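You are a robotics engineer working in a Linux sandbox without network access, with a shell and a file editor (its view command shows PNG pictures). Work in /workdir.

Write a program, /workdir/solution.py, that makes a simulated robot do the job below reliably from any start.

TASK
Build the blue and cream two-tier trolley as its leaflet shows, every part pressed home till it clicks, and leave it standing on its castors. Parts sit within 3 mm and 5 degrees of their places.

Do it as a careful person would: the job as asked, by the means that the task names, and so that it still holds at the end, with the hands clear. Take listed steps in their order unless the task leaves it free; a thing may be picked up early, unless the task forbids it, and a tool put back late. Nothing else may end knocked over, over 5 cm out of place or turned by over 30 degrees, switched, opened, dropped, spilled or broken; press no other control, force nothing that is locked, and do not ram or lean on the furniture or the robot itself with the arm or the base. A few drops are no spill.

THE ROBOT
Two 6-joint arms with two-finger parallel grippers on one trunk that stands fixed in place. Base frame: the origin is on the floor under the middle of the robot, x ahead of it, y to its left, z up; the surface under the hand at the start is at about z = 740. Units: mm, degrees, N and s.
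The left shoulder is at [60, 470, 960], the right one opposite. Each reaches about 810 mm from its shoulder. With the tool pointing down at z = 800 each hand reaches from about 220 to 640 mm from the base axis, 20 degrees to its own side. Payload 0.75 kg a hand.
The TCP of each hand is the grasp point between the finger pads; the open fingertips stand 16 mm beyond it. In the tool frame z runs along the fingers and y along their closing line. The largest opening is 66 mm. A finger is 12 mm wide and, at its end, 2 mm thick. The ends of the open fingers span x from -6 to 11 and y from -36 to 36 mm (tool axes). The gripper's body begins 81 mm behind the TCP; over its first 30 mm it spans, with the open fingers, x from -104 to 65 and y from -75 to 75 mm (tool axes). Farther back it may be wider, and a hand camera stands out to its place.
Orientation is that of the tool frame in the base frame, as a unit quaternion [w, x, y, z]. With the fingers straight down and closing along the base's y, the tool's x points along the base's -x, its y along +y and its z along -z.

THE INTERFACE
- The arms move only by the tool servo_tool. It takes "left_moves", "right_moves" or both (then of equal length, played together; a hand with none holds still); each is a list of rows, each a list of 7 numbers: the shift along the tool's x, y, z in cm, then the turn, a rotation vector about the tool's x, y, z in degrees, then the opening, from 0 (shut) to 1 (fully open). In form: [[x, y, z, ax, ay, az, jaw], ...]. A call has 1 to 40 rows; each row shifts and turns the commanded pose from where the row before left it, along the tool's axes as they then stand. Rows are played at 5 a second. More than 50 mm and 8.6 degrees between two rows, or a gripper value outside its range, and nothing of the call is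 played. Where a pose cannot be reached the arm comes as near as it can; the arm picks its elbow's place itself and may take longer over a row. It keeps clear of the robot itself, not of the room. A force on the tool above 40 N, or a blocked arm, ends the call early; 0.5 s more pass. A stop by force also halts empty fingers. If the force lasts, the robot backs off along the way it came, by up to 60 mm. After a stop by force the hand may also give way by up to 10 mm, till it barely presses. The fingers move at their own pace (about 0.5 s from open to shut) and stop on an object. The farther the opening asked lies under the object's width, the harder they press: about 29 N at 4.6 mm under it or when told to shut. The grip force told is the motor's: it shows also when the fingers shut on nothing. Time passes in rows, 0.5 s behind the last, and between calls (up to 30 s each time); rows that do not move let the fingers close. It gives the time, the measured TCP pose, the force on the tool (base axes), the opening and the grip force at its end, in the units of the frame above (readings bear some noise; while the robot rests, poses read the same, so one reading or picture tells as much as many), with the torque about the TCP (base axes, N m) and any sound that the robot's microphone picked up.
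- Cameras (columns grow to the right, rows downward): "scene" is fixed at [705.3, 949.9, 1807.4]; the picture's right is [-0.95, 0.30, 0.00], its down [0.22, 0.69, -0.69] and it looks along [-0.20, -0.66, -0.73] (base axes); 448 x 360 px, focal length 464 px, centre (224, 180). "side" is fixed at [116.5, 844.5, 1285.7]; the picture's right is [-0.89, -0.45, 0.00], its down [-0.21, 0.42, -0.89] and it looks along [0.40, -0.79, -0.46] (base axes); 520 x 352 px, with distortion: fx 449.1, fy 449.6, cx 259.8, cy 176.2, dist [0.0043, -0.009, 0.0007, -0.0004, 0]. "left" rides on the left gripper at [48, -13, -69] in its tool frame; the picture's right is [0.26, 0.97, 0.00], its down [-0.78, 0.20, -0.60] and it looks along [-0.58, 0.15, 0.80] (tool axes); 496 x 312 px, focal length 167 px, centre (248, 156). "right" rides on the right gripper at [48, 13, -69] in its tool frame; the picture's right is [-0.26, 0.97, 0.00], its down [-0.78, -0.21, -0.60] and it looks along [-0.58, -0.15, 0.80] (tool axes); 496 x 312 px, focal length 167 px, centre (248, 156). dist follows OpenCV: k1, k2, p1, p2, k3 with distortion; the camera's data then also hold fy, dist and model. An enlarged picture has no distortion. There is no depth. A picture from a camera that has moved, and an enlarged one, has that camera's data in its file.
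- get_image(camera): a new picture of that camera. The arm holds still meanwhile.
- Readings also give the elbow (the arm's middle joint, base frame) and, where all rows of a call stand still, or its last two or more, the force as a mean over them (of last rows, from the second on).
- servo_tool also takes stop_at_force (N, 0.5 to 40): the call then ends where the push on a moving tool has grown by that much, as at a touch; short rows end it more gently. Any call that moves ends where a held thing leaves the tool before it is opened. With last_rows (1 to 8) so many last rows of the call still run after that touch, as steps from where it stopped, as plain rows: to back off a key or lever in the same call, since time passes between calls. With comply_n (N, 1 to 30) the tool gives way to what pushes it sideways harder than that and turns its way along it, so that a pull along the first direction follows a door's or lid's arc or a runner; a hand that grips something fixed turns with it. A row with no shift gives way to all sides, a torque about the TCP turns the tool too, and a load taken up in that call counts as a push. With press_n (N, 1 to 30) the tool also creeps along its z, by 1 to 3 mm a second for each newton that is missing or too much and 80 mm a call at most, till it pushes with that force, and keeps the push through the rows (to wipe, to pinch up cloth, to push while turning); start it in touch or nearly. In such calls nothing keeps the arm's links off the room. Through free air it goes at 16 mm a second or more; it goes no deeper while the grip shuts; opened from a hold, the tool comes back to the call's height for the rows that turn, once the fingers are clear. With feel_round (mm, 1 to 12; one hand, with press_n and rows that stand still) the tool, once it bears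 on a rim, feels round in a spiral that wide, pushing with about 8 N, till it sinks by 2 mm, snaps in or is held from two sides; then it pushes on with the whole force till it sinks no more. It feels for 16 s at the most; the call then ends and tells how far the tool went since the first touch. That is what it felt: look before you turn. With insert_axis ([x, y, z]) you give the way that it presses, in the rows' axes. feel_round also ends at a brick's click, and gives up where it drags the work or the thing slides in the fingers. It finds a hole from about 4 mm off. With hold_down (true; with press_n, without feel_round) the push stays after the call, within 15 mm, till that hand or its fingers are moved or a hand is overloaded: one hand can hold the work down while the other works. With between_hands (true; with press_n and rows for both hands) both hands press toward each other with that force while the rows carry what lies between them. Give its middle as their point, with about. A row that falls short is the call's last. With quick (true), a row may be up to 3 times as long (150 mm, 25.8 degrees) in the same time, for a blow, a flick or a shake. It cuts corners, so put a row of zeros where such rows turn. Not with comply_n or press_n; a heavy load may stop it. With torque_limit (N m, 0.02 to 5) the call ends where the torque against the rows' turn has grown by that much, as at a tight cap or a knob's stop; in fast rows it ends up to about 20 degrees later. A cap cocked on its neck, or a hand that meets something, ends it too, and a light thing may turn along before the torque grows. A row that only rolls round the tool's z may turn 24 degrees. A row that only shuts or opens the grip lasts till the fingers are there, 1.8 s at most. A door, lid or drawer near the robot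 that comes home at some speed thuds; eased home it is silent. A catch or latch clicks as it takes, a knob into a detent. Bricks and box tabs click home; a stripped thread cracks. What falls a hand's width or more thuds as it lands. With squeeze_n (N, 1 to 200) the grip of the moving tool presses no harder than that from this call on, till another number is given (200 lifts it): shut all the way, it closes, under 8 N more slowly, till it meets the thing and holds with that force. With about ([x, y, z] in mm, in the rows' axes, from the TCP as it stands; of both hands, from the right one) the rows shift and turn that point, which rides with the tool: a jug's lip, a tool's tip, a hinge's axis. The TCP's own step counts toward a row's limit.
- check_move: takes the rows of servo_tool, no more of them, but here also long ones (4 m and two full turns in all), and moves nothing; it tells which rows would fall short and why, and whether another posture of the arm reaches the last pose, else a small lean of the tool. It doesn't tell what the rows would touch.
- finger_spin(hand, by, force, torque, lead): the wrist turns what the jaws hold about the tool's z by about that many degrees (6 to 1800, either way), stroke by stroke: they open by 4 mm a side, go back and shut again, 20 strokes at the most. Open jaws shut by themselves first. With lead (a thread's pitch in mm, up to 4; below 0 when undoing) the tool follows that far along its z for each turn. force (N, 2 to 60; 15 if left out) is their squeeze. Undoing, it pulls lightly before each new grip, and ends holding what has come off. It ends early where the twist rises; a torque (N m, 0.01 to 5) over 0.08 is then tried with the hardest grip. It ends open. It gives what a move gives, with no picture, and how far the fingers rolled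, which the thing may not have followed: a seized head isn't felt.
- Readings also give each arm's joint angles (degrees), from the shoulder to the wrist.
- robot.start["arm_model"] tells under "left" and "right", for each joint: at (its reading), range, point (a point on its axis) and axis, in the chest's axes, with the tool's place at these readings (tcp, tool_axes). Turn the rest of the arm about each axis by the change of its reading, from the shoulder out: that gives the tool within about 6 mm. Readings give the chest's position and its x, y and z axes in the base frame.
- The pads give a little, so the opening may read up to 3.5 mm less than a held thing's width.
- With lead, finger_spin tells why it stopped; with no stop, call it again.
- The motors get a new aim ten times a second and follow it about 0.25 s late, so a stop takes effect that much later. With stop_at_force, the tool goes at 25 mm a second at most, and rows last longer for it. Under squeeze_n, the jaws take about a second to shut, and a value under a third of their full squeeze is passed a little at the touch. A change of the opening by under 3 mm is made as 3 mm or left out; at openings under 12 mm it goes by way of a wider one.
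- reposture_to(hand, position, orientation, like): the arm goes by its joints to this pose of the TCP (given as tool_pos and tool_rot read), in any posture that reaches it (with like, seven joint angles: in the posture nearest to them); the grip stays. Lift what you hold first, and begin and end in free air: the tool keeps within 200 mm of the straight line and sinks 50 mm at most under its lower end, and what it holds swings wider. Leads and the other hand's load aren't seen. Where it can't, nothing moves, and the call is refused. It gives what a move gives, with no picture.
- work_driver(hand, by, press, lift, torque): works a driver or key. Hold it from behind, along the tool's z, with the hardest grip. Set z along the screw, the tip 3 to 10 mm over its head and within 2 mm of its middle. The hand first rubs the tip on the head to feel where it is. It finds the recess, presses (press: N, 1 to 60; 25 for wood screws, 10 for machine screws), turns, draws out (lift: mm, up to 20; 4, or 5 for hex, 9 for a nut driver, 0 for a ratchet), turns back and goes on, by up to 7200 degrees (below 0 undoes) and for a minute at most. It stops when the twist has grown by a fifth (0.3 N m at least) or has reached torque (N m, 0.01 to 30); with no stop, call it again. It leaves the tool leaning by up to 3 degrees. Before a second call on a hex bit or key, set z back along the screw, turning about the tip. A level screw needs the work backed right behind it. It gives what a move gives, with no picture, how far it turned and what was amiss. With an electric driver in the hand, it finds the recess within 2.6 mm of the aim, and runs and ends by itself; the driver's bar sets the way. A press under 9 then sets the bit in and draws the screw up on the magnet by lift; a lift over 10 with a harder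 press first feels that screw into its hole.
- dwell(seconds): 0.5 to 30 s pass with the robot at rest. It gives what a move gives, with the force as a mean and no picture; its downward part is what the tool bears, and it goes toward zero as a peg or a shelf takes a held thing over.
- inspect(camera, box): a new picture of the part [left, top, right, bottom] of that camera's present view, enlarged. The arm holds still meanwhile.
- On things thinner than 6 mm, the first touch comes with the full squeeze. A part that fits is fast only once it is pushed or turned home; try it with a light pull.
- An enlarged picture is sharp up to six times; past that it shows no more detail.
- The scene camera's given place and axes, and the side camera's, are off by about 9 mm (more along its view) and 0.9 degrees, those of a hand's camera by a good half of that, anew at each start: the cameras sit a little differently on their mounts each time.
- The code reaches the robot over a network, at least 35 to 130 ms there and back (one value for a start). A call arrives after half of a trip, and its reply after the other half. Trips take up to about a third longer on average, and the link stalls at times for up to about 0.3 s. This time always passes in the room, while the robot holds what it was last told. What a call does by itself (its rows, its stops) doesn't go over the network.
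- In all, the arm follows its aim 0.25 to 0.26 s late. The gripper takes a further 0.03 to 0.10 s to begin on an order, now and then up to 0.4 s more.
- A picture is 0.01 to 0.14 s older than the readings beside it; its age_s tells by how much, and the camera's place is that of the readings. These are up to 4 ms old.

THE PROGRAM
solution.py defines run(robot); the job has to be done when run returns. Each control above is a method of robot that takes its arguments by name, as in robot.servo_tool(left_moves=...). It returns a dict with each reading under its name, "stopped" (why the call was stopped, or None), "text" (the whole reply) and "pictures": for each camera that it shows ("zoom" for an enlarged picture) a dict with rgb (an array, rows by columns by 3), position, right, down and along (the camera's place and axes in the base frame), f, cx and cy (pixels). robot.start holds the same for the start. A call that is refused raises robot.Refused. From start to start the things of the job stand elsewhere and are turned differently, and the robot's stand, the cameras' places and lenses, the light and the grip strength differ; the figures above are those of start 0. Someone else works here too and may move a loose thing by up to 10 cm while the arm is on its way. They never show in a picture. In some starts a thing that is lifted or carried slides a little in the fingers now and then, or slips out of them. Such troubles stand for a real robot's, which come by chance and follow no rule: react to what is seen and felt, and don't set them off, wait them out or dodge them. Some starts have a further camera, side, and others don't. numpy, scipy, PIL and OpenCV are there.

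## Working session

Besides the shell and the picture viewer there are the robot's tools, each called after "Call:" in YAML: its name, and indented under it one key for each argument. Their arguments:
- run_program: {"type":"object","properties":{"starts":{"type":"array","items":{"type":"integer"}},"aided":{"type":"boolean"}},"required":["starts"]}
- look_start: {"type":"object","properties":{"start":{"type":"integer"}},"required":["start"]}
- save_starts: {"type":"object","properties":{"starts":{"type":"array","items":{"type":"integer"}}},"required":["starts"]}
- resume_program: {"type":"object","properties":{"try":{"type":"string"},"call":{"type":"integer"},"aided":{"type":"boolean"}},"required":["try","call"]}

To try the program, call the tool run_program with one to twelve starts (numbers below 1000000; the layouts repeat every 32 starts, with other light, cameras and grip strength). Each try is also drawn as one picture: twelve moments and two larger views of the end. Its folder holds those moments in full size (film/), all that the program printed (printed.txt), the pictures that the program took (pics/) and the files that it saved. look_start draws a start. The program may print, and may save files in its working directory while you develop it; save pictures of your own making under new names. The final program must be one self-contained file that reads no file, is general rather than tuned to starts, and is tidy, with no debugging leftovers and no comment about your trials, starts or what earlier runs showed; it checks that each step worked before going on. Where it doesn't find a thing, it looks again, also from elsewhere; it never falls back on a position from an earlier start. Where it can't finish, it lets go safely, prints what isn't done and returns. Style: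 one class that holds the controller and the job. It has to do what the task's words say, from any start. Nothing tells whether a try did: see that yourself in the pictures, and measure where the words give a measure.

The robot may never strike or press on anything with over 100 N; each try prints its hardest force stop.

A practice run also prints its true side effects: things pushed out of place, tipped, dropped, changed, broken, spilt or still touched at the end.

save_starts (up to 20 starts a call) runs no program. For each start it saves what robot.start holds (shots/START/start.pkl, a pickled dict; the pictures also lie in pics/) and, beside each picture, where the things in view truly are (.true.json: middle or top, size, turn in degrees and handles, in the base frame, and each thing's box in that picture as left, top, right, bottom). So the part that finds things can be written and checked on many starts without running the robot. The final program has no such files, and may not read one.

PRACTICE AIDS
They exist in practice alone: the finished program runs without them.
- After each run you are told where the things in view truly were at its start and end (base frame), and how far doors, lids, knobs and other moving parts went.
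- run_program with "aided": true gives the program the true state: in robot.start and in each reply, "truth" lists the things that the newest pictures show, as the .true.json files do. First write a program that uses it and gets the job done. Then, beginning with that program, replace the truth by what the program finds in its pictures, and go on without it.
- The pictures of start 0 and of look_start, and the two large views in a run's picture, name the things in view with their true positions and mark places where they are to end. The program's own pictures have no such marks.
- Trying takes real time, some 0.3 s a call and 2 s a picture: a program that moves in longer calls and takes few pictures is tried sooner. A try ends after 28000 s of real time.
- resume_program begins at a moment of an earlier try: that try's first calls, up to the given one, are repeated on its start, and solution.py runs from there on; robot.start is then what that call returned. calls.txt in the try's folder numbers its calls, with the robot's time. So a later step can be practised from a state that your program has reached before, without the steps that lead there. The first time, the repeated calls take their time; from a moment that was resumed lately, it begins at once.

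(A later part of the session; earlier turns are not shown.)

Call:
run_program:
  starts: [198,199,200,201,202,203,204,205]

```text
start 198: the program ran to its end; ended at 1987 s after 1443 calls; force stops 0; side effects: none; picture: runs/076_start198/film.png
truly, at the start (base frame, mm): blue trolley tray middle [500.0, -90.0, 757.0], turned -90.0 degrees; blue castor middle [433.0, 271.0, 749.0], turned 172.0 degrees; blue castor middle [286.0, 65.0, 749.0], turned -44.0 degrees; blue castor middle [600.0, 85.0, 750.0], turned 75.0 degrees; blue castor middle [357.0, 45.0, 752.0], turned 169.0 degrees; cream tube middle [574.0, 320.0, 762.0], turned -86.0 degrees; cream tube middle [577.0, 275.0, 762.0], turned -86.0 degrees; cream tube middle [581.0, 230.0, 762.0], turned -86.0 degrees; cream tube middle [584.0, 185.0, 762.0], turned -86.0 degrees; cream trolley tray middle [488.0, -425.0, 757.0], turned -170.0 degrees; blue end cap middle [378.0, -78.0, 749.0], turned -105.0 degrees; blue end cap middle [379.0, -192.0, 749.0], turned -20.0 degrees; blue end cap middle [424.0, 149.0, 749.0], turned -13.0 degrees; blue end cap middle [415.0, -276.0, 749.0], turned 36.0 degrees; second blue castor wheel middle [265.0, 84.0, 756.0], turned to -1.9 degrees (shut 0.0, open 360.0); second blue castor swivel middle [270.0, 80.0, 755.0], turned to 0.3 degrees (shut 0.0, open 360.0)
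truly, at the end (base frame, mm): blue trolley tray middle [434.0, -72.0, 792.0], turned -88.0 degrees; blue castor middle [519.0, -209.0, 781.0], turned -166.0 degrees; blue castor middle [360.0, -215.0, 781.0], turned -143.0 degrees; cream tube middle [349.0, 65.0, 883.0], turned 27.0 degrees; cream tube middle [508.0, 71.0, 883.0], turned 26.0 degrees; cream tube middle [360.0, -215.0, 883.0], turned 108.0 degrees; cream tube middle [519.0, -209.0, 883.0], turned 166.0 degrees; cream trolley tray middle [434.0, -72.0, 974.0], turned -88.0 degrees; blue end cap middle [508.0, 71.0, 993.0], turned 65.0 degrees; blue end cap middle [519.0, -209.0, 993.0], turned -75.0 degrees; blue end cap middle [349.0, 65.0, 993.0], turned 43.0 degrees; blue end cap middle [360.0, -215.0, 993.0], turned 173.0 degrees; third blue castor swivel middle [353.0, -217.0, 759.0], turned to 196.6 degrees (shut 0.0, open 360.0); third blue castor wheel middle [352.0, -218.0, 753.0], turned to 556.7 degrees (shut 0.0, open 360.0); castor block middle [345.0, 220.0, 751.0], turned -90.0 degrees
truly, parts that move: second blue castor wheel turns from 0 (shut) to 360 (open) degrees: -1.9 at the start, -117.7 to -1.2 on the way, -117.7 at the end; second blue castor swivel turns from 0 (shut) to 360 (open) degrees: 0.3 at the start, 0.3 to 39 on the way, 38.3 at the end; fourth blue castor swivel turns from 0 (shut) to 360 (open) degrees: 0.5 at the start, -0.8 to 90.4 on the way, 90.4 at the end; fourth blue castor wheel turns from 0 (shut) to 360 (open) degrees: 3.2 at the start, -162.2 to 18.9 on the way, -162.2 at the end; third blue castor wheel turns from 0 (shut) to 360 (open) degrees: -0.3 at the start, -17.3 to 556.7 on the way, 556.7 at the end; first blue castor swivel turns from 0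 (shut) to 360 (open) degrees: 0 at the start, 0 to 27.7 on the way, 24.4 at the end; first blue castor wheel turns from 0 (shut) to 360 (open) degrees: -3.5 at the start, -105 to -3 on the way, -103.5 at the end; third blue castor swivel turns from 0 (shut) to 360 (open) degrees: -7.9 at the start, -8 to 214.4 on the way, 196.6 at the end
Trouble: the cap has moved.
The trolley is built.

start 199: the program ran to its end; ended at 2312 s after 1616 calls; force stops 0; side effects: none; picture: runs/076_start199/film.png
truly, at the start (base frame, mm): blue trolley tray middle [500.0, 10.0, 757.0], turned -90.0 degrees; blue castor middle [389.0, 64.0, 752.0], turned -25.0 degrees; blue castor middle [296.0, 246.0, 748.0], turned 111.0 degrees; blue castor middle [281.0, 326.0, 749.0], turned -95.0 degrees; blue castor middle [419.0, 375.0, 749.0], turned 28.0 degrees; cream tube middle [593.0, 418.0, 762.0], turned -82.0 degrees; cream tube middle [599.0, 373.0, 762.0], turned -82.0 degrees; cream tube middle [606.0, 329.0, 762.0], turned -82.0 degrees; cream tube middle [612.0, 284.0, 762.0], turned -82.0 degrees; cream trolley tray middle [488.0, -308.0, 757.0], turned -4.0 degrees; blue end cap middle [277.0, -267.0, 749.0], turned 34.0 degrees; blue end cap middle [380.0, -37.0, 749.0], turned -10.0 degrees; blue end cap middle [308.0, -176.0, 749.0], turned 167.0 degrees; blue end cap middle [304.0, 162.0, 749.0], turned 53.0 degrees; second blue castor wheel middle [274.0, 228.0, 756.0], turned to -13.9 degrees (shut 0.0, open 360.0); second blue castor swivel middle [279.0, 232.0, 754.0], turned to 4.6 degrees (shut 0.0, open 360.0)
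truly, at the end (base frame, mm): blue trolley tray middle [454.0, 14.0, 792.0], turned -91.0 degrees; blue castor middle [371.0, -124.0, 781.0], turned -104.0 degrees; blue castor middle [378.0, 156.0, 781.0], turned -98.0 degrees; cream tube middle [378.0, 156.0, 883.0], turned -36.0 degrees; cream tube middle [537.0, 152.0, 883.0], turned 23.0 degrees; cream tube middle [371.0, -124.0, 883.0], turned 167.0 degrees; cream tube middle [530.0, -128.0, 883.0], turned -147.0 degrees; cream trolley tray middle [454.0, 14.0, 974.0], turned -91.0 degrees; blue end cap middle [530.0, -128.0, 993.0], turned -100.0 degrees; blue end cap middle [377.0, 156.0, 993.0], turned 18.0 degrees; blue end cap middle [371.0, -124.0, 993.0], turned 157.0 degrees; blue end cap middle [536.0, 152.0, 993.0], turned 79.0 degrees; castor block middle [342.0, 332.0, 751.0], turned -91.0 degrees; third blue castor swivel middle [384.0, 155.0, 760.0], turned to 90.5 degrees (shut 0.0, open 360.0); third blue castor wheel middle [386.0, 155.0, 753.0], turned to -136.9 degrees (shut 0.0, open 360.0)
truly, parts that move: second blue castor wheel turns from 0 (shut) to 360 (open) degrees: -13.9 at the start, -405.5 to 80.6 on the way, -405.4 at the end; second blue castor swivel turns from 0 (shut) to 360 (open) degrees: 4.6 at the start, -29.7 to 100 on the way, -3.4 at the end; first blue castor wheel turns from 0 (shut) to 360 (open) degrees: 35.4 at the start, -90.2 to 35.4 on the way, -90.2 at the end; first blue castor swivel turns from 0 (shut) to 360 (open) degrees: -0 at the start, -0 to 145.1 on the way, 145.1 at the end; fourth blue castor wheel turns from 0 (shut) to 360 (open) degrees: -2.8 at the start, -154.4 to -2.8 on the way, -154.4 at the end; third blue castor wheel turns from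 0 (shut) to 360 (open) degrees: -1.9 at the start, -296.2 to -1.9 on the way, -136.9 at the end; third blue castor swivel turns from 0 (shut) to 360 (open) degrees: 0.3 at the start, -2.9 to 150.4 on the way, 90.5 at the end; fourth blue castor swivel turns from 0 (shut) to 360 (open) degrees: 0.3 at the start, -9.2 to 33.6 on the way, 33.6 at the end
Trouble: the load slipped out of the right hand.
Trouble: the trolley has rolled away.
The trolley is built.

start 200: the program ran to its end; ended at 1974 s after 1358 calls; force stops 0; side effects: none; picture: runs/076_start200/film.png
truly, at the start (base frame, mm): blue trolley tray middle [500.0, 60.0, 757.0], turned -90.0 degrees; blue castor middle [397.0, 379.0, 750.0], turned -6.0 degrees; blue castor middle [510.0, 254.0, 749.0], turned -99.0 degrees; blue castor middle [436.0, 257.0, 749.0], turned 38.0 degrees; blue castor middle [634.0, 517.0, 749.0], turned 20.0 degrees; cream tube middle [518.0, 459.0, 762.0], turned -90.0 degrees; cream tube middle [518.0, 414.0, 762.0], turned -90.0 degrees; cream tube middle [518.0, 369.0, 762.0], turned -90.0 degrees; cream tube middle [518.0, 324.0, 762.0], turned -90.0 degrees; cream trolley tray middle [447.0, -290.0, 757.0], turned 14.0 degrees; blue end cap middle [383.0, 215.0, 749.0], turned 94.0 degrees; blue end cap middle [398.0, -121.0, 749.0], turned 159.0 degrees; blue end cap middle [378.0, 15.0, 749.0], turned 29.0 degrees; blue end cap middle [376.0, 157.0, 749.0], turned -129.0 degrees; third blue castor wheel middle [414.0, 239.0, 756.0], turned to -1.9 degrees (shut 0.0, open 360.0); third blue castor swivel middle [419.0, 243.0, 755.0], turned to 0.3 degrees (shut 0.0, open 360.0)
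truly, at the end (base frame, mm): blue trolley tray middle [450.0, 34.0, 792.0], turned -88.0 degrees; blue castor middle [535.0, -104.0, 781.0], turned 174.0 degrees; cream tube middle [366.0, 171.0, 883.0], turned -156.0 degrees; cream tube middle [525.0, 176.0, 883.0], turned -148.0 degrees; cream tube middle [376.0, -109.0, 883.0], turned -35.0 degrees; cream tube middle [535.0, -104.0, 883.0], turned -28.0 degrees; cream trolley tray middle [450.0, 34.0, 974.0], turned -88.0 degrees; blue end cap middle [366.0, 171.0, 993.0], turned -131.0 degrees; blue end cap middle [535.0, -103.0, 993.0], turned -28.0 degrees; blue end cap middle [376.0, -109.0, 993.0], turned -10.0 degrees; blue end cap middle [525.0, 176.0, 993.0], turned 74.0 degrees; castor block middle [345.0, 370.0, 751.0], turned -90.0 degrees; tube rest middle [518.0, 391.0, 751.0], turned -90.0 degrees; second blue castor swivel middle [361.0, 175.0, 760.0], turned to 7.6 degrees (shut 0.0, open 360.0); second blue castor wheel middle [359.0, 176.0, 753.0], turned to 519.6 degrees (shut 0.0, open 360.0)
truly, parts that move: third blue castor wheel turns from 0 (shut) to 360 (open) degrees: -1.9 at the start, -86.4 to 3.9 on the way, -73.2 at the end; third blue castor swivel turns from 0 (shut) to 360 (open) degrees: 0.3 at the start, -13.6 to 5.1 on the way, 5.1 at the end; first blue castor wheel turns from 0 (shut) to 360 (open) degrees: -1.3 at the start, -68.5 to 39.5 on the way, -52.5 at the end; second blue castor swivel turns from 0 (shut) to 360 (open) degrees: 0.4 at the start, -21.7 to 7.8 on the way, 7.6 at the end; first blue castor swivel turns from 0 (shut) to 360 (open) degrees: 1.1 at the start, -24.2 to 1.1 on the way, -13.7 at the end; second blue castor wheel turns from 0 (shut)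 to 360 (open) degrees: -3.1 at the start, -89.1 to 519.6 on the way, 519.6 at the end; fourth blue castor wheel turns from 0 (shut) to 360 (open) degrees: -2.8 at the start, -83 to 376.4 on the way, 358.5 at the end; fourth blue castor swivel turns from 0 (shut) to 360 (open) degrees: 0.3 at the start, -3.5 to 63.2 on the way, 63.2 at the end
The trolley is built.

start 201: the program ran to its end; ended at 1907 s after 1368 calls; force stops 0; side effects: none; picture: runs/076_start201/film.png
truly, at the start (base frame, mm): blue trolley tray middle [500.0, -90.0, 757.0], turned -90.0 degrees; blue castor middle [423.0, 152.0, 752.0], turned -27.0 degrees; blue castor middle [635.0, 343.0, 749.0], turned 137.0 degrees; blue castor middle [368.0, 21.0, 749.0], turned -15.0 degrees; blue castor middle [421.0, 334.0, 749.0], turned -162.0 degrees; cream tube middle [619.0, 269.0, 762.0], turned -89.0 degrees; cream tube middle [620.0, 224.0, 762.0], turned -89.0 degrees; cream tube middle [620.0, 179.0, 762.0], turned -89.0 degrees; cream tube middle [621.0, 134.0, 762.0], turned -89.0 degrees; cream trolley tray middle [476.0, -508.0, 757.0], turned 101.0 degrees; blue end cap middle [367.0, -73.0, 749.0], turned -96.0 degrees; blue end cap middle [429.0, 93.0, 749.0], turned 103.0 degrees; blue end cap middle [564.0, -275.0, 749.0], turned -3.0 degrees; blue end cap middle [398.0, -264.0, 749.0], turned 1.0 degrees; cap strip middle [320.0, -130.0, 747.0], turned -90.0 degrees; fourth blue castor wheel middle [448.0, 342.0, 756.0], turned to -2.8 degrees (shut 0.0, open 360.0)
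truly, at the end (base frame, mm): blue trolley tray middle [445.0, -77.0, 792.0], turned -91.0 degrees; blue castor middle [526.0, 62.0, 781.0], turned 169.0 degrees; blue castor middle [522.0, -218.0, 781.0], turned -180.0 degrees; cream tube middle [367.0, 64.0, 883.0], turned -36.0 degrees; cream tube middle [526.0, 62.0, 883.0], turned 6.0 degrees; cream tube middle [363.0, -216.0, 883.0], turned -161.0 degrees; cream tube middle [522.0, -218.0, 883.0], turned 158.0 degrees; cream trolley tray middle [445.0, -77.0, 974.0], turned -91.0 degrees; blue end cap middle [526.0, 62.0, 993.0], turned 97.0 degrees; blue end cap middle [363.0, -216.0, 993.0], turned 167.0 degrees; blue end cap middle [522.0, -218.0, 993.0], turned -109.0 degrees; blue end cap middle [367.0, 64.0, 993.0], turned -80.0 degrees; second blue castor swivel middle [357.0, -218.0, 760.0], turned to 128.1 degrees (shut 0.0, open 360.0); castor block middle [345.0, 220.0, 751.0], turned -90.0 degrees; second blue castor wheel middle [355.0, -219.0, 753.0], turned to 599.8 degrees (shut 0.0, open 360.0)
truly, parts that move: fourth blue castor wheel turns from 0 (shut) to 360 (open) degrees: -2.8 at the start, -89.5 to -2.8 on the way, -83.9 at the end; third blue castor wheel turns from 0 (shut) to 360 (open) degrees: -1.9 at the start, -95.3 to -1.8 on the way, -82.3 at the end; third blue castor swivel turns from 0 (shut) to 360 (open) degrees: 0.3 at the start, -23.3 to 8.3 on the way, 4.8 at the end; fourth blue castor swivel turns from 0 (shut) to 360 (open) degrees: 0.3 at the start, -18.5 to 1.4 on the way, -18.5 at the end; first blue castor wheel turns from 0 (shut) to 360 (open) degrees: 15 at the start, -184.7 to 15 on the way, -184.7 at the end; first blue castor swivel turns from 0 (shut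) to 360 (open) degrees: 2 at the start, 2 to 91.3 on the way, 91.3 at the end; second blue castor swivel turns from 0 (shut) to 360 (open) degrees: 0.1 at the start, 0.1 to 175.6 on the way, 128.1 at the end; second blue castor wheel turns from 0 (shut) to 360 (open) degrees: -2.4 at the start, -2.4 to 599.8 on the way, 599.8 at the end
The trolley is built.

start 202: the program ran to its end; ended at 1673 s after 1218 calls; force stops 0; side effects: none; picture: runs/076_start202/film.png
truly, at the start (base frame, mm): blue trolley tray middle [500.0, 60.0, 757.0], turned -90.0 degrees; blue castor middle [284.0, 517.0, 749.0], turned 55.0 degrees; blue castor middle [482.0, 262.0, 749.0], turned -11.0 degrees; blue castor middle [370.0, 173.0, 749.0], turned 35.0 degrees; blue castor middle [418.0, 461.0, 749.0], turned 39.0 degrees; cream tube middle [609.0, 467.0, 762.0], turned -106.0 degrees; cream tube middle [597.0, 424.0, 762.0], turned -106.0 degrees; cream tube middle [585.0, 380.0, 762.0], turned -106.0 degrees; cream tube middle [572.0, 337.0, 762.0], turned -106.0 degrees; cream trolley tray middle [514.0, -365.0, 757.0], turned -168.0 degrees; blue end cap middle [380.0, 128.0, 749.0], turned -70.0 degrees; blue end cap middle [428.0, 330.0, 749.0], turned -125.0 degrees; blue end cap middle [427.0, -133.0, 749.0], turned -94.0 degrees; blue end cap middle [315.0, 214.0, 749.0], turned -81.0 degrees; cap strip middle [320.0, 20.0, 747.0], turned -90.0 degrees; third blue castor wheel middle [347.0, 156.0, 756.0], turned to -1.9 degrees (shut 0.0, open 360.0)
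truly, at the end (base frame, mm): blue trolley tray middle [452.0, 6.0, 792.0], turned -90.0 degrees; blue castor middle [531.0, -134.0, 781.0], turned 180.0 degrees; blue castor middle [372.0, -133.0, 781.0], turned -11.0 degrees; blue castor middle [533.0, 146.0, 781.0], turned -158.0 degrees; blue castor middle [374.0, 147.0, 781.0], turned -17.0 degrees; cream tube middle [374.0, 147.0, 883.0], turned -33.0 degrees; cream tube middle [533.0, 146.0, 883.0], turned 12.0 degrees; cream tube middle [372.0, -133.0, 883.0], turned 168.0 degrees; cream tube middle [531.0, -134.0, 883.0], turned -113.0 degrees; cream trolley tray middle [453.0, 6.0, 974.0], turned 90.0 degrees; blue end cap middle [372.0, -133.0, 993.0], turned 169.0 degrees; blue end cap middle [374.0, 147.0, 993.0], turned 30.0 degrees; blue end cap middle [531.0, -134.0, 993.0], turned -107.0 degrees; blue end cap middle [533.0, 146.0, 993.0], turned 84.0 degrees; castor block middle [345.0, 370.0, 751.0], turned -90.0 degrees; fourth blue castor swivel middle [376.0, 153.0, 760.0], turned to 95.2 degrees (shut 0.0, open 360.0)
truly, parts that move: third blue castor wheel turns from 0 (shut) to 360 (open) degrees: -1.9 at the start, -135.3 to 14.1 on the way, -90.8 at the end; third blue castor swivel turns from 0 (shut) to 360 (open) degrees: 0.3 at the start, 0.3 to 50.4 on the way, 50.4 at the end; second blue castor wheel turns from 0 (shut) to 360 (open) degrees: -1.9 at the start, -82.1 to 512.5 on the way, 488.7 at the end; second blue castor swivel turns from 0 (shut) to 360 (open) degrees: 0.3 at the start, -26.9 to 104.4 on the way, 103.6 at the end; fourth blue castor wheel turns from 0 (shut) to 360 (open) degrees: -2.8 at the start, -81.7 to 441.5 on the way, 441.5 at the end; fourth blue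 castor swivel turns from 0 (shut) to 360 (open) degrees: 0.3 at the start, -5.6 to 95.2 on the way, 95.2 at the end; first blue castor swivel turns from 0 (shut) to 360 (open) degrees: 0 at the start, -29.5 to 3.6 on the way, -14.9 at the end; first blue castor wheel turns from 0 (shut) to 360 (open) degrees: -3.5 at the start, -111.5 to -3 on the way, -110.2 at the end
The trolley is built.

start 203: the program ran to its end; ended at 1626 s after 1192 calls; force stops 0; side effects: none; picture: runs/076_start203/film.png
truly, at the start (base frame, mm): blue trolley tray middle [500.0, -40.0, 757.0], turned -90.0 degrees; blue castor middle [427.0, 326.0, 752.0], turned -64.0 degrees; blue castor middle [357.0, 431.0, 749.0], turned -135.0 degrees; blue castor middle [419.0, 424.0, 749.0], turned -180.0 degrees; blue castor middle [416.0, 179.0, 749.0], turned -106.0 degrees; cream tube middle [544.0, 349.0, 762.0], turned -68.0 degrees; cream tube middle [561.0, 307.0, 762.0], turned -68.0 degrees; cream tube middle [578.0, 265.0, 762.0], turned -68.0 degrees; cream tube middle [594.0, 223.0, 762.0], turned -68.0 degrees; cream trolley tray middle [466.0, -429.0, 757.0], turned 4.0 degrees; blue end cap middle [373.0, -99.0, 749.0], turned 39.0 degrees; blue end cap middle [535.0, 137.0, 749.0], turned 21.0 degrees; blue end cap middle [411.0, 285.0, 749.0], turned -64.0 degrees; blue end cap middle [337.0, 84.0, 749.0], turned 150.0 degrees; cap strip middle [320.0, -80.0, 747.0], turned -90.0 degrees; fourth blue castor wheel middle [426.0, 205.0, 756.0], turned to -11.5 degrees (shut 0.0, open 360.0)
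truly, at the end (base frame, mm): blue trolley tray middle [448.0, -35.0, 792.0], turned -90.0 degrees; blue castor middle [369.0, 105.0, 781.0], turned -111.0 degrees; blue castor middle [526.0, -175.0, 781.0], turned 176.0 degrees; blue castor middle [367.0, -175.0, 781.0], turned 176.0 degrees; blue castor middle [528.0, 105.0, 781.0], turned 169.0 degrees; cream tube middle [369.0, 105.0, 883.0], turned 4.0 degrees; cream tube middle [528.0, 105.0, 883.0], turned 13.0 degrees; cream tube middle [367.0, -175.0, 883.0], turned 106.0 degrees; cream tube middle [526.0, -175.0, 883.0], turned -140.0 degrees; cream trolley tray middle [448.0, -35.0, 974.0], turned 90.0 degrees; blue end cap middle [527.0, -175.0, 993.0], turned -74.0 degrees; blue end cap middle [368.0, 105.0, 993.0], turned -14.0 degrees; blue end cap middle [527.0, 105.0, 993.0], turned 166.0 degrees; blue end cap middle [368.0, -175.0, 993.0], turned -53.0 degrees; castor block middle [345.0, 270.0, 751.0], turned -90.0 degrees; third blue castor swivel middle [374.0, -175.0, 760.0], turned to -2.6 degrees (shut 0.0, open 360.0)
truly, parts that move: fourth blue castor wheel turns from 0 (shut) to 360 (open) degrees: -11.5 at the start, -90.9 to 3.6 on the way, -84.8 at the end; fourth blue castor swivel turns from 0 (shut) to 360 (open) degrees: -2.5 at the start, -24.5 to -2.4 on the way, -6.9 at the end; second blue castor wheel turns from 0 (shut) to 360 (open) degrees: -2.4 at the start, -74.2 to -2.4 on the way, -45.7 at the end; first blue castor wheel turns from 0 (shut) to 360 (open) degrees: -1.9 at the start, -222.7 to 6.6 on the way, -222.7 at the end; second blue castor swivel turns from 0 (shut) to 360 (open) degrees: 0.1 at the start, -20.8 to 5.7 on the way, -13.4 at the end; first blue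 castor swivel turns from 0 (shut) to 360 (open) degrees: -1.4 at the start, -1.4 to 89.9 on the way, 89.9 at the end; third blue castor wheel turns from 0 (shut) to 360 (open) degrees: -1.9 at the start, -251.4 to -1.6 on the way, -251.4 at the end; third blue castor swivel turns from 0 (shut) to 360 (open) degrees: 0.3 at the start, -29.3 to 0.3 on the way, -2.6 at the end
The trolley is built.

start 204: the program ran to its end; ended at 2070 s after 1544 calls; force stops 0; side effects: none; picture: runs/076_start204/film.png
truly, at the start (base frame, mm): blue trolley tray middle [501.0, -40.0, 757.0], turned -90.0 degrees; blue castor middle [407.0, 214.0, 749.0], turned 164.0 degrees; blue castor middle [360.0, 92.0, 749.0], turned 138.0 degrees; blue castor middle [547.0, 431.0, 749.0], turned -125.0 degrees; blue castor middle [401.0, 136.0, 752.0], turned 94.0 degrees; cream tube middle [520.0, 338.0, 762.0], turned -90.0 degrees; cream tube middle [520.0, 293.0, 762.0], turned -90.0 degrees; cream tube middle [520.0, 248.0, 762.0], turned -90.0 degrees; cream tube middle [520.0, 203.0, 762.0], turned -90.0 degrees; cream trolley tray middle [457.0, -409.0, 757.0], turned -170.0 degrees; blue end cap middle [337.0, 125.0, 749.0], turned -29.0 degrees; blue end cap middle [381.0, -75.0, 749.0], turned 80.0 degrees; blue end cap middle [498.0, -265.0, 749.0], turned -106.0 degrees; blue end cap middle [426.0, -253.0, 749.0], turned -173.0 degrees; cap strip middle [320.0, -80.0, 747.0], turned -90.0 degrees; fourth blue castor wheel middle [374.0, 126.0, 752.0], turned to 0.2 degrees (shut 0.0, open 360.0)
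truly, at the end (base frame, mm): blue trolley tray middle [447.0, -38.0, 792.0], turned -92.0 degrees; blue castor middle [522.0, -180.0, 781.0], turned 179.0 degrees; blue castor middle [531.0, 99.0, 781.0], turned 149.0 degrees; blue castor middle [363.0, -176.0, 781.0], turned 106.0 degrees; cream tube middle [372.0, 104.0, 883.0], turned 176.0 degrees; cream tube middle [531.0, 99.0, 883.0], turned -147.0 degrees; cream tube middle [363.0, -176.0, 883.0], turned 82.0 degrees; cream tube middle [522.0, -180.0, 883.0], turned -125.0 degrees; cream trolley tray middle [447.0, -38.0, 974.0], turned -92.0 degrees; blue end cap middle [531.0, 99.0, 993.0], turned 125.0 degrees; blue end cap middle [372.0, 104.0, 993.0], turned 59.0 degrees; blue end cap middle [363.0, -176.0, 993.0], turned 173.0 degrees; blue end cap middle [522.0, -181.0, 993.0], turned -102.0 degrees; castor block middle [345.0, 270.0, 751.0], turned -90.0 degrees; third blue castor swivel middle [370.0, -174.0, 759.0], turned to -88.5 degrees (shut 0.0, open 360.0); third blue castor wheel middle [372.0, -174.0, 753.0], turned to -253.4 degrees (shut 0.0, open 360.0)
truly, parts that move: fourth blue castor wheel turns from 0 (shut) to 360 (open) degrees: 0.2 at the start, 0.2 to 894.7 on the way, 876.2 at the end; second blue castor wheel turns from 0 (shut) to 360 (open) degrees: -25.4 at the start, -109.6 to -21.4 on the way, -58.1 at the end; second blue castor swivel turns from 0 (shut) to 360 (open) degrees: -1.2 at the start, -52.7 to -1.2 on the way, -37.8 at the end; first blue castor wheel turns from 0 (shut) to 360 (open) degrees: 0.3 at the start, -51.4 to 49.6 on the way, -16.9 at the end; first blue castor swivel turns from 0 (shut) to 360 (open) degrees: -0 at the start, -22 to 1.6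 on the way, -18.5 at the end; third blue castor swivel turns from 0 (shut) to 360 (open) degrees: 0 at the start, -104.4 to 2.5 on the way, -88.5 at the end; third blue castor wheel turns from 0 (shut) to 360 (open) degrees: -2.9 at the start, -253.6 to -2.3 on the way, -253.4 at the end; fourth blue castor swivel turns from 0 (shut) to 360 (open) degrees: 0.6 at the start, -125.7 to 0.6 on the way, -125.7 at the end
Trouble: the load slipped out of the right hand.
Trouble: the right hand lost its load or met something.
The trolley is built.

start 205: the program ran to its end; ended at 1810 s after 1314 calls; force stops 0; side effects: none; picture: runs/076_start205/film.png
truly, at the start (base frame, mm): blue trolley tray middle [450.0, 10.0, 757.0], turned -90.0 degrees; blue castor middle [496.0, 458.0, 749.0], turned 63.0 degrees; blue castor middle [334.0, -38.0, 752.0], turned 37.0 degrees; blue castor middle [335.0, 145.0, 749.0], turned -123.0 degrees; blue castor middle [374.0, 290.0, 749.0], turned -78.0 degrees; cream tube middle [516.0, 397.0, 762.0], turned -82.0 degrees; cream tube middle [522.0, 352.0, 762.0], turned -82.0 degrees; cream tube middle [528.0, 308.0, 762.0], turned -82.0 degrees; cream tube middle [535.0, 263.0, 762.0], turned -82.0 degrees; cream trolley tray middle [420.0, -331.0, 757.0], turned 7.0 degrees; blue end cap middle [343.0, -119.0, 749.0], turned 108.0 degrees; blue end cap middle [329.0, -165.0, 749.0], turned 62.0 degrees; blue end cap middle [560.0, -166.0, 749.0], turned 4.0 degrees; blue end cap middle [486.0, 197.0, 749.0], turned 51.0 degrees; second blue castor wheel middle [343.0, -65.0, 752.0], turned to -3.4 degrees (shut 0.0, open 360.0); second blue castor swivel middle [341.0, -59.0, 752.0], turned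 to -0.9 degrees (shut 0.0, open 360.0)
truly, at the end (base frame, mm): blue trolley tray middle [387.0, 4.0, 792.0], turned -89.0 degrees; blue castor middle [305.0, 142.0, 781.0], turned -151.0 degrees; blue castor middle [470.0, -134.0, 781.0], turned -180.0 degrees; cream tube middle [305.0, 142.0, 883.0], turned 168.0 degrees; cream tube middle [464.0, 145.0, 883.0], turned -148.0 degrees; cream tube middle [311.0, -138.0, 883.0], turned -157.0 degrees; cream tube middle [470.0, -135.0, 883.0], turned 62.0 degrees; cream trolley tray middle [387.0, 4.0, 974.0], turned 91.0 degrees; blue end cap middle [305.0, 142.0, 993.0], turned -80.0 degrees; blue end cap middle [470.0, -134.0, 993.0], turned -58.0 degrees; blue end cap middle [311.0, -138.0, 993.0], turned -49.0 degrees; blue end cap middle [464.0, 145.0, 993.0], turned 41.0 degrees; castor block middle [295.0, 320.0, 751.0], turned -90.0 degrees; tube rest middle [525.0, 330.0, 751.0], turned -82.0 degrees; third blue castor swivel middle [299.0, 141.0, 760.0], turned to -164.8 degrees (shut 0.0, open 360.0); third blue castor wheel middle [297.0, 140.0, 753.0], turned to 719.9 degrees (shut 0.0, open 360.0)
truly, parts that move: second blue castor wheel turns from 0 (shut) to 360 (open) degrees: -3.4 at the start, -101.6 to 0.8 on the way, -100 at the end; second blue castor swivel turns from 0 (shut) to 360 (open) degrees: -0.9 at the start, -0.9 to 101.3 on the way, 97.4 at the end; third blue castor wheel turns from 0 (shut) to 360 (open) degrees: -1.9 at the start, -44 to 719.9 on the way, 719.9 at the end; third blue castor swivel turns from 0 (shut) to 360 (open) degrees: 0.3 at the start, -164.8 to 0.3 on the way, -164.8 at the end; fourth blue castor swivel turns from 0 (shut) to 360 (open) degrees: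 0.3 at the start, -11.3 to 10.2 on the way, -1.1 at the end; fourth blue castor wheel turns from 0 (shut) to 360 (open) degrees: -2.8 at the start, -99.8 to -2.7 on the way, -84.5 at the end; first blue castor wheel turns from 0 (shut) to 360 (open) degrees: -3.5 at the start, -220 to -3 on the way, -220 at the end; first blue castor swivel turns from 0 (shut) to 360 (open) degrees: 0 at the start, -86.7 to 0.3 on the way, -86.7 at the end
The trolley is built.
```

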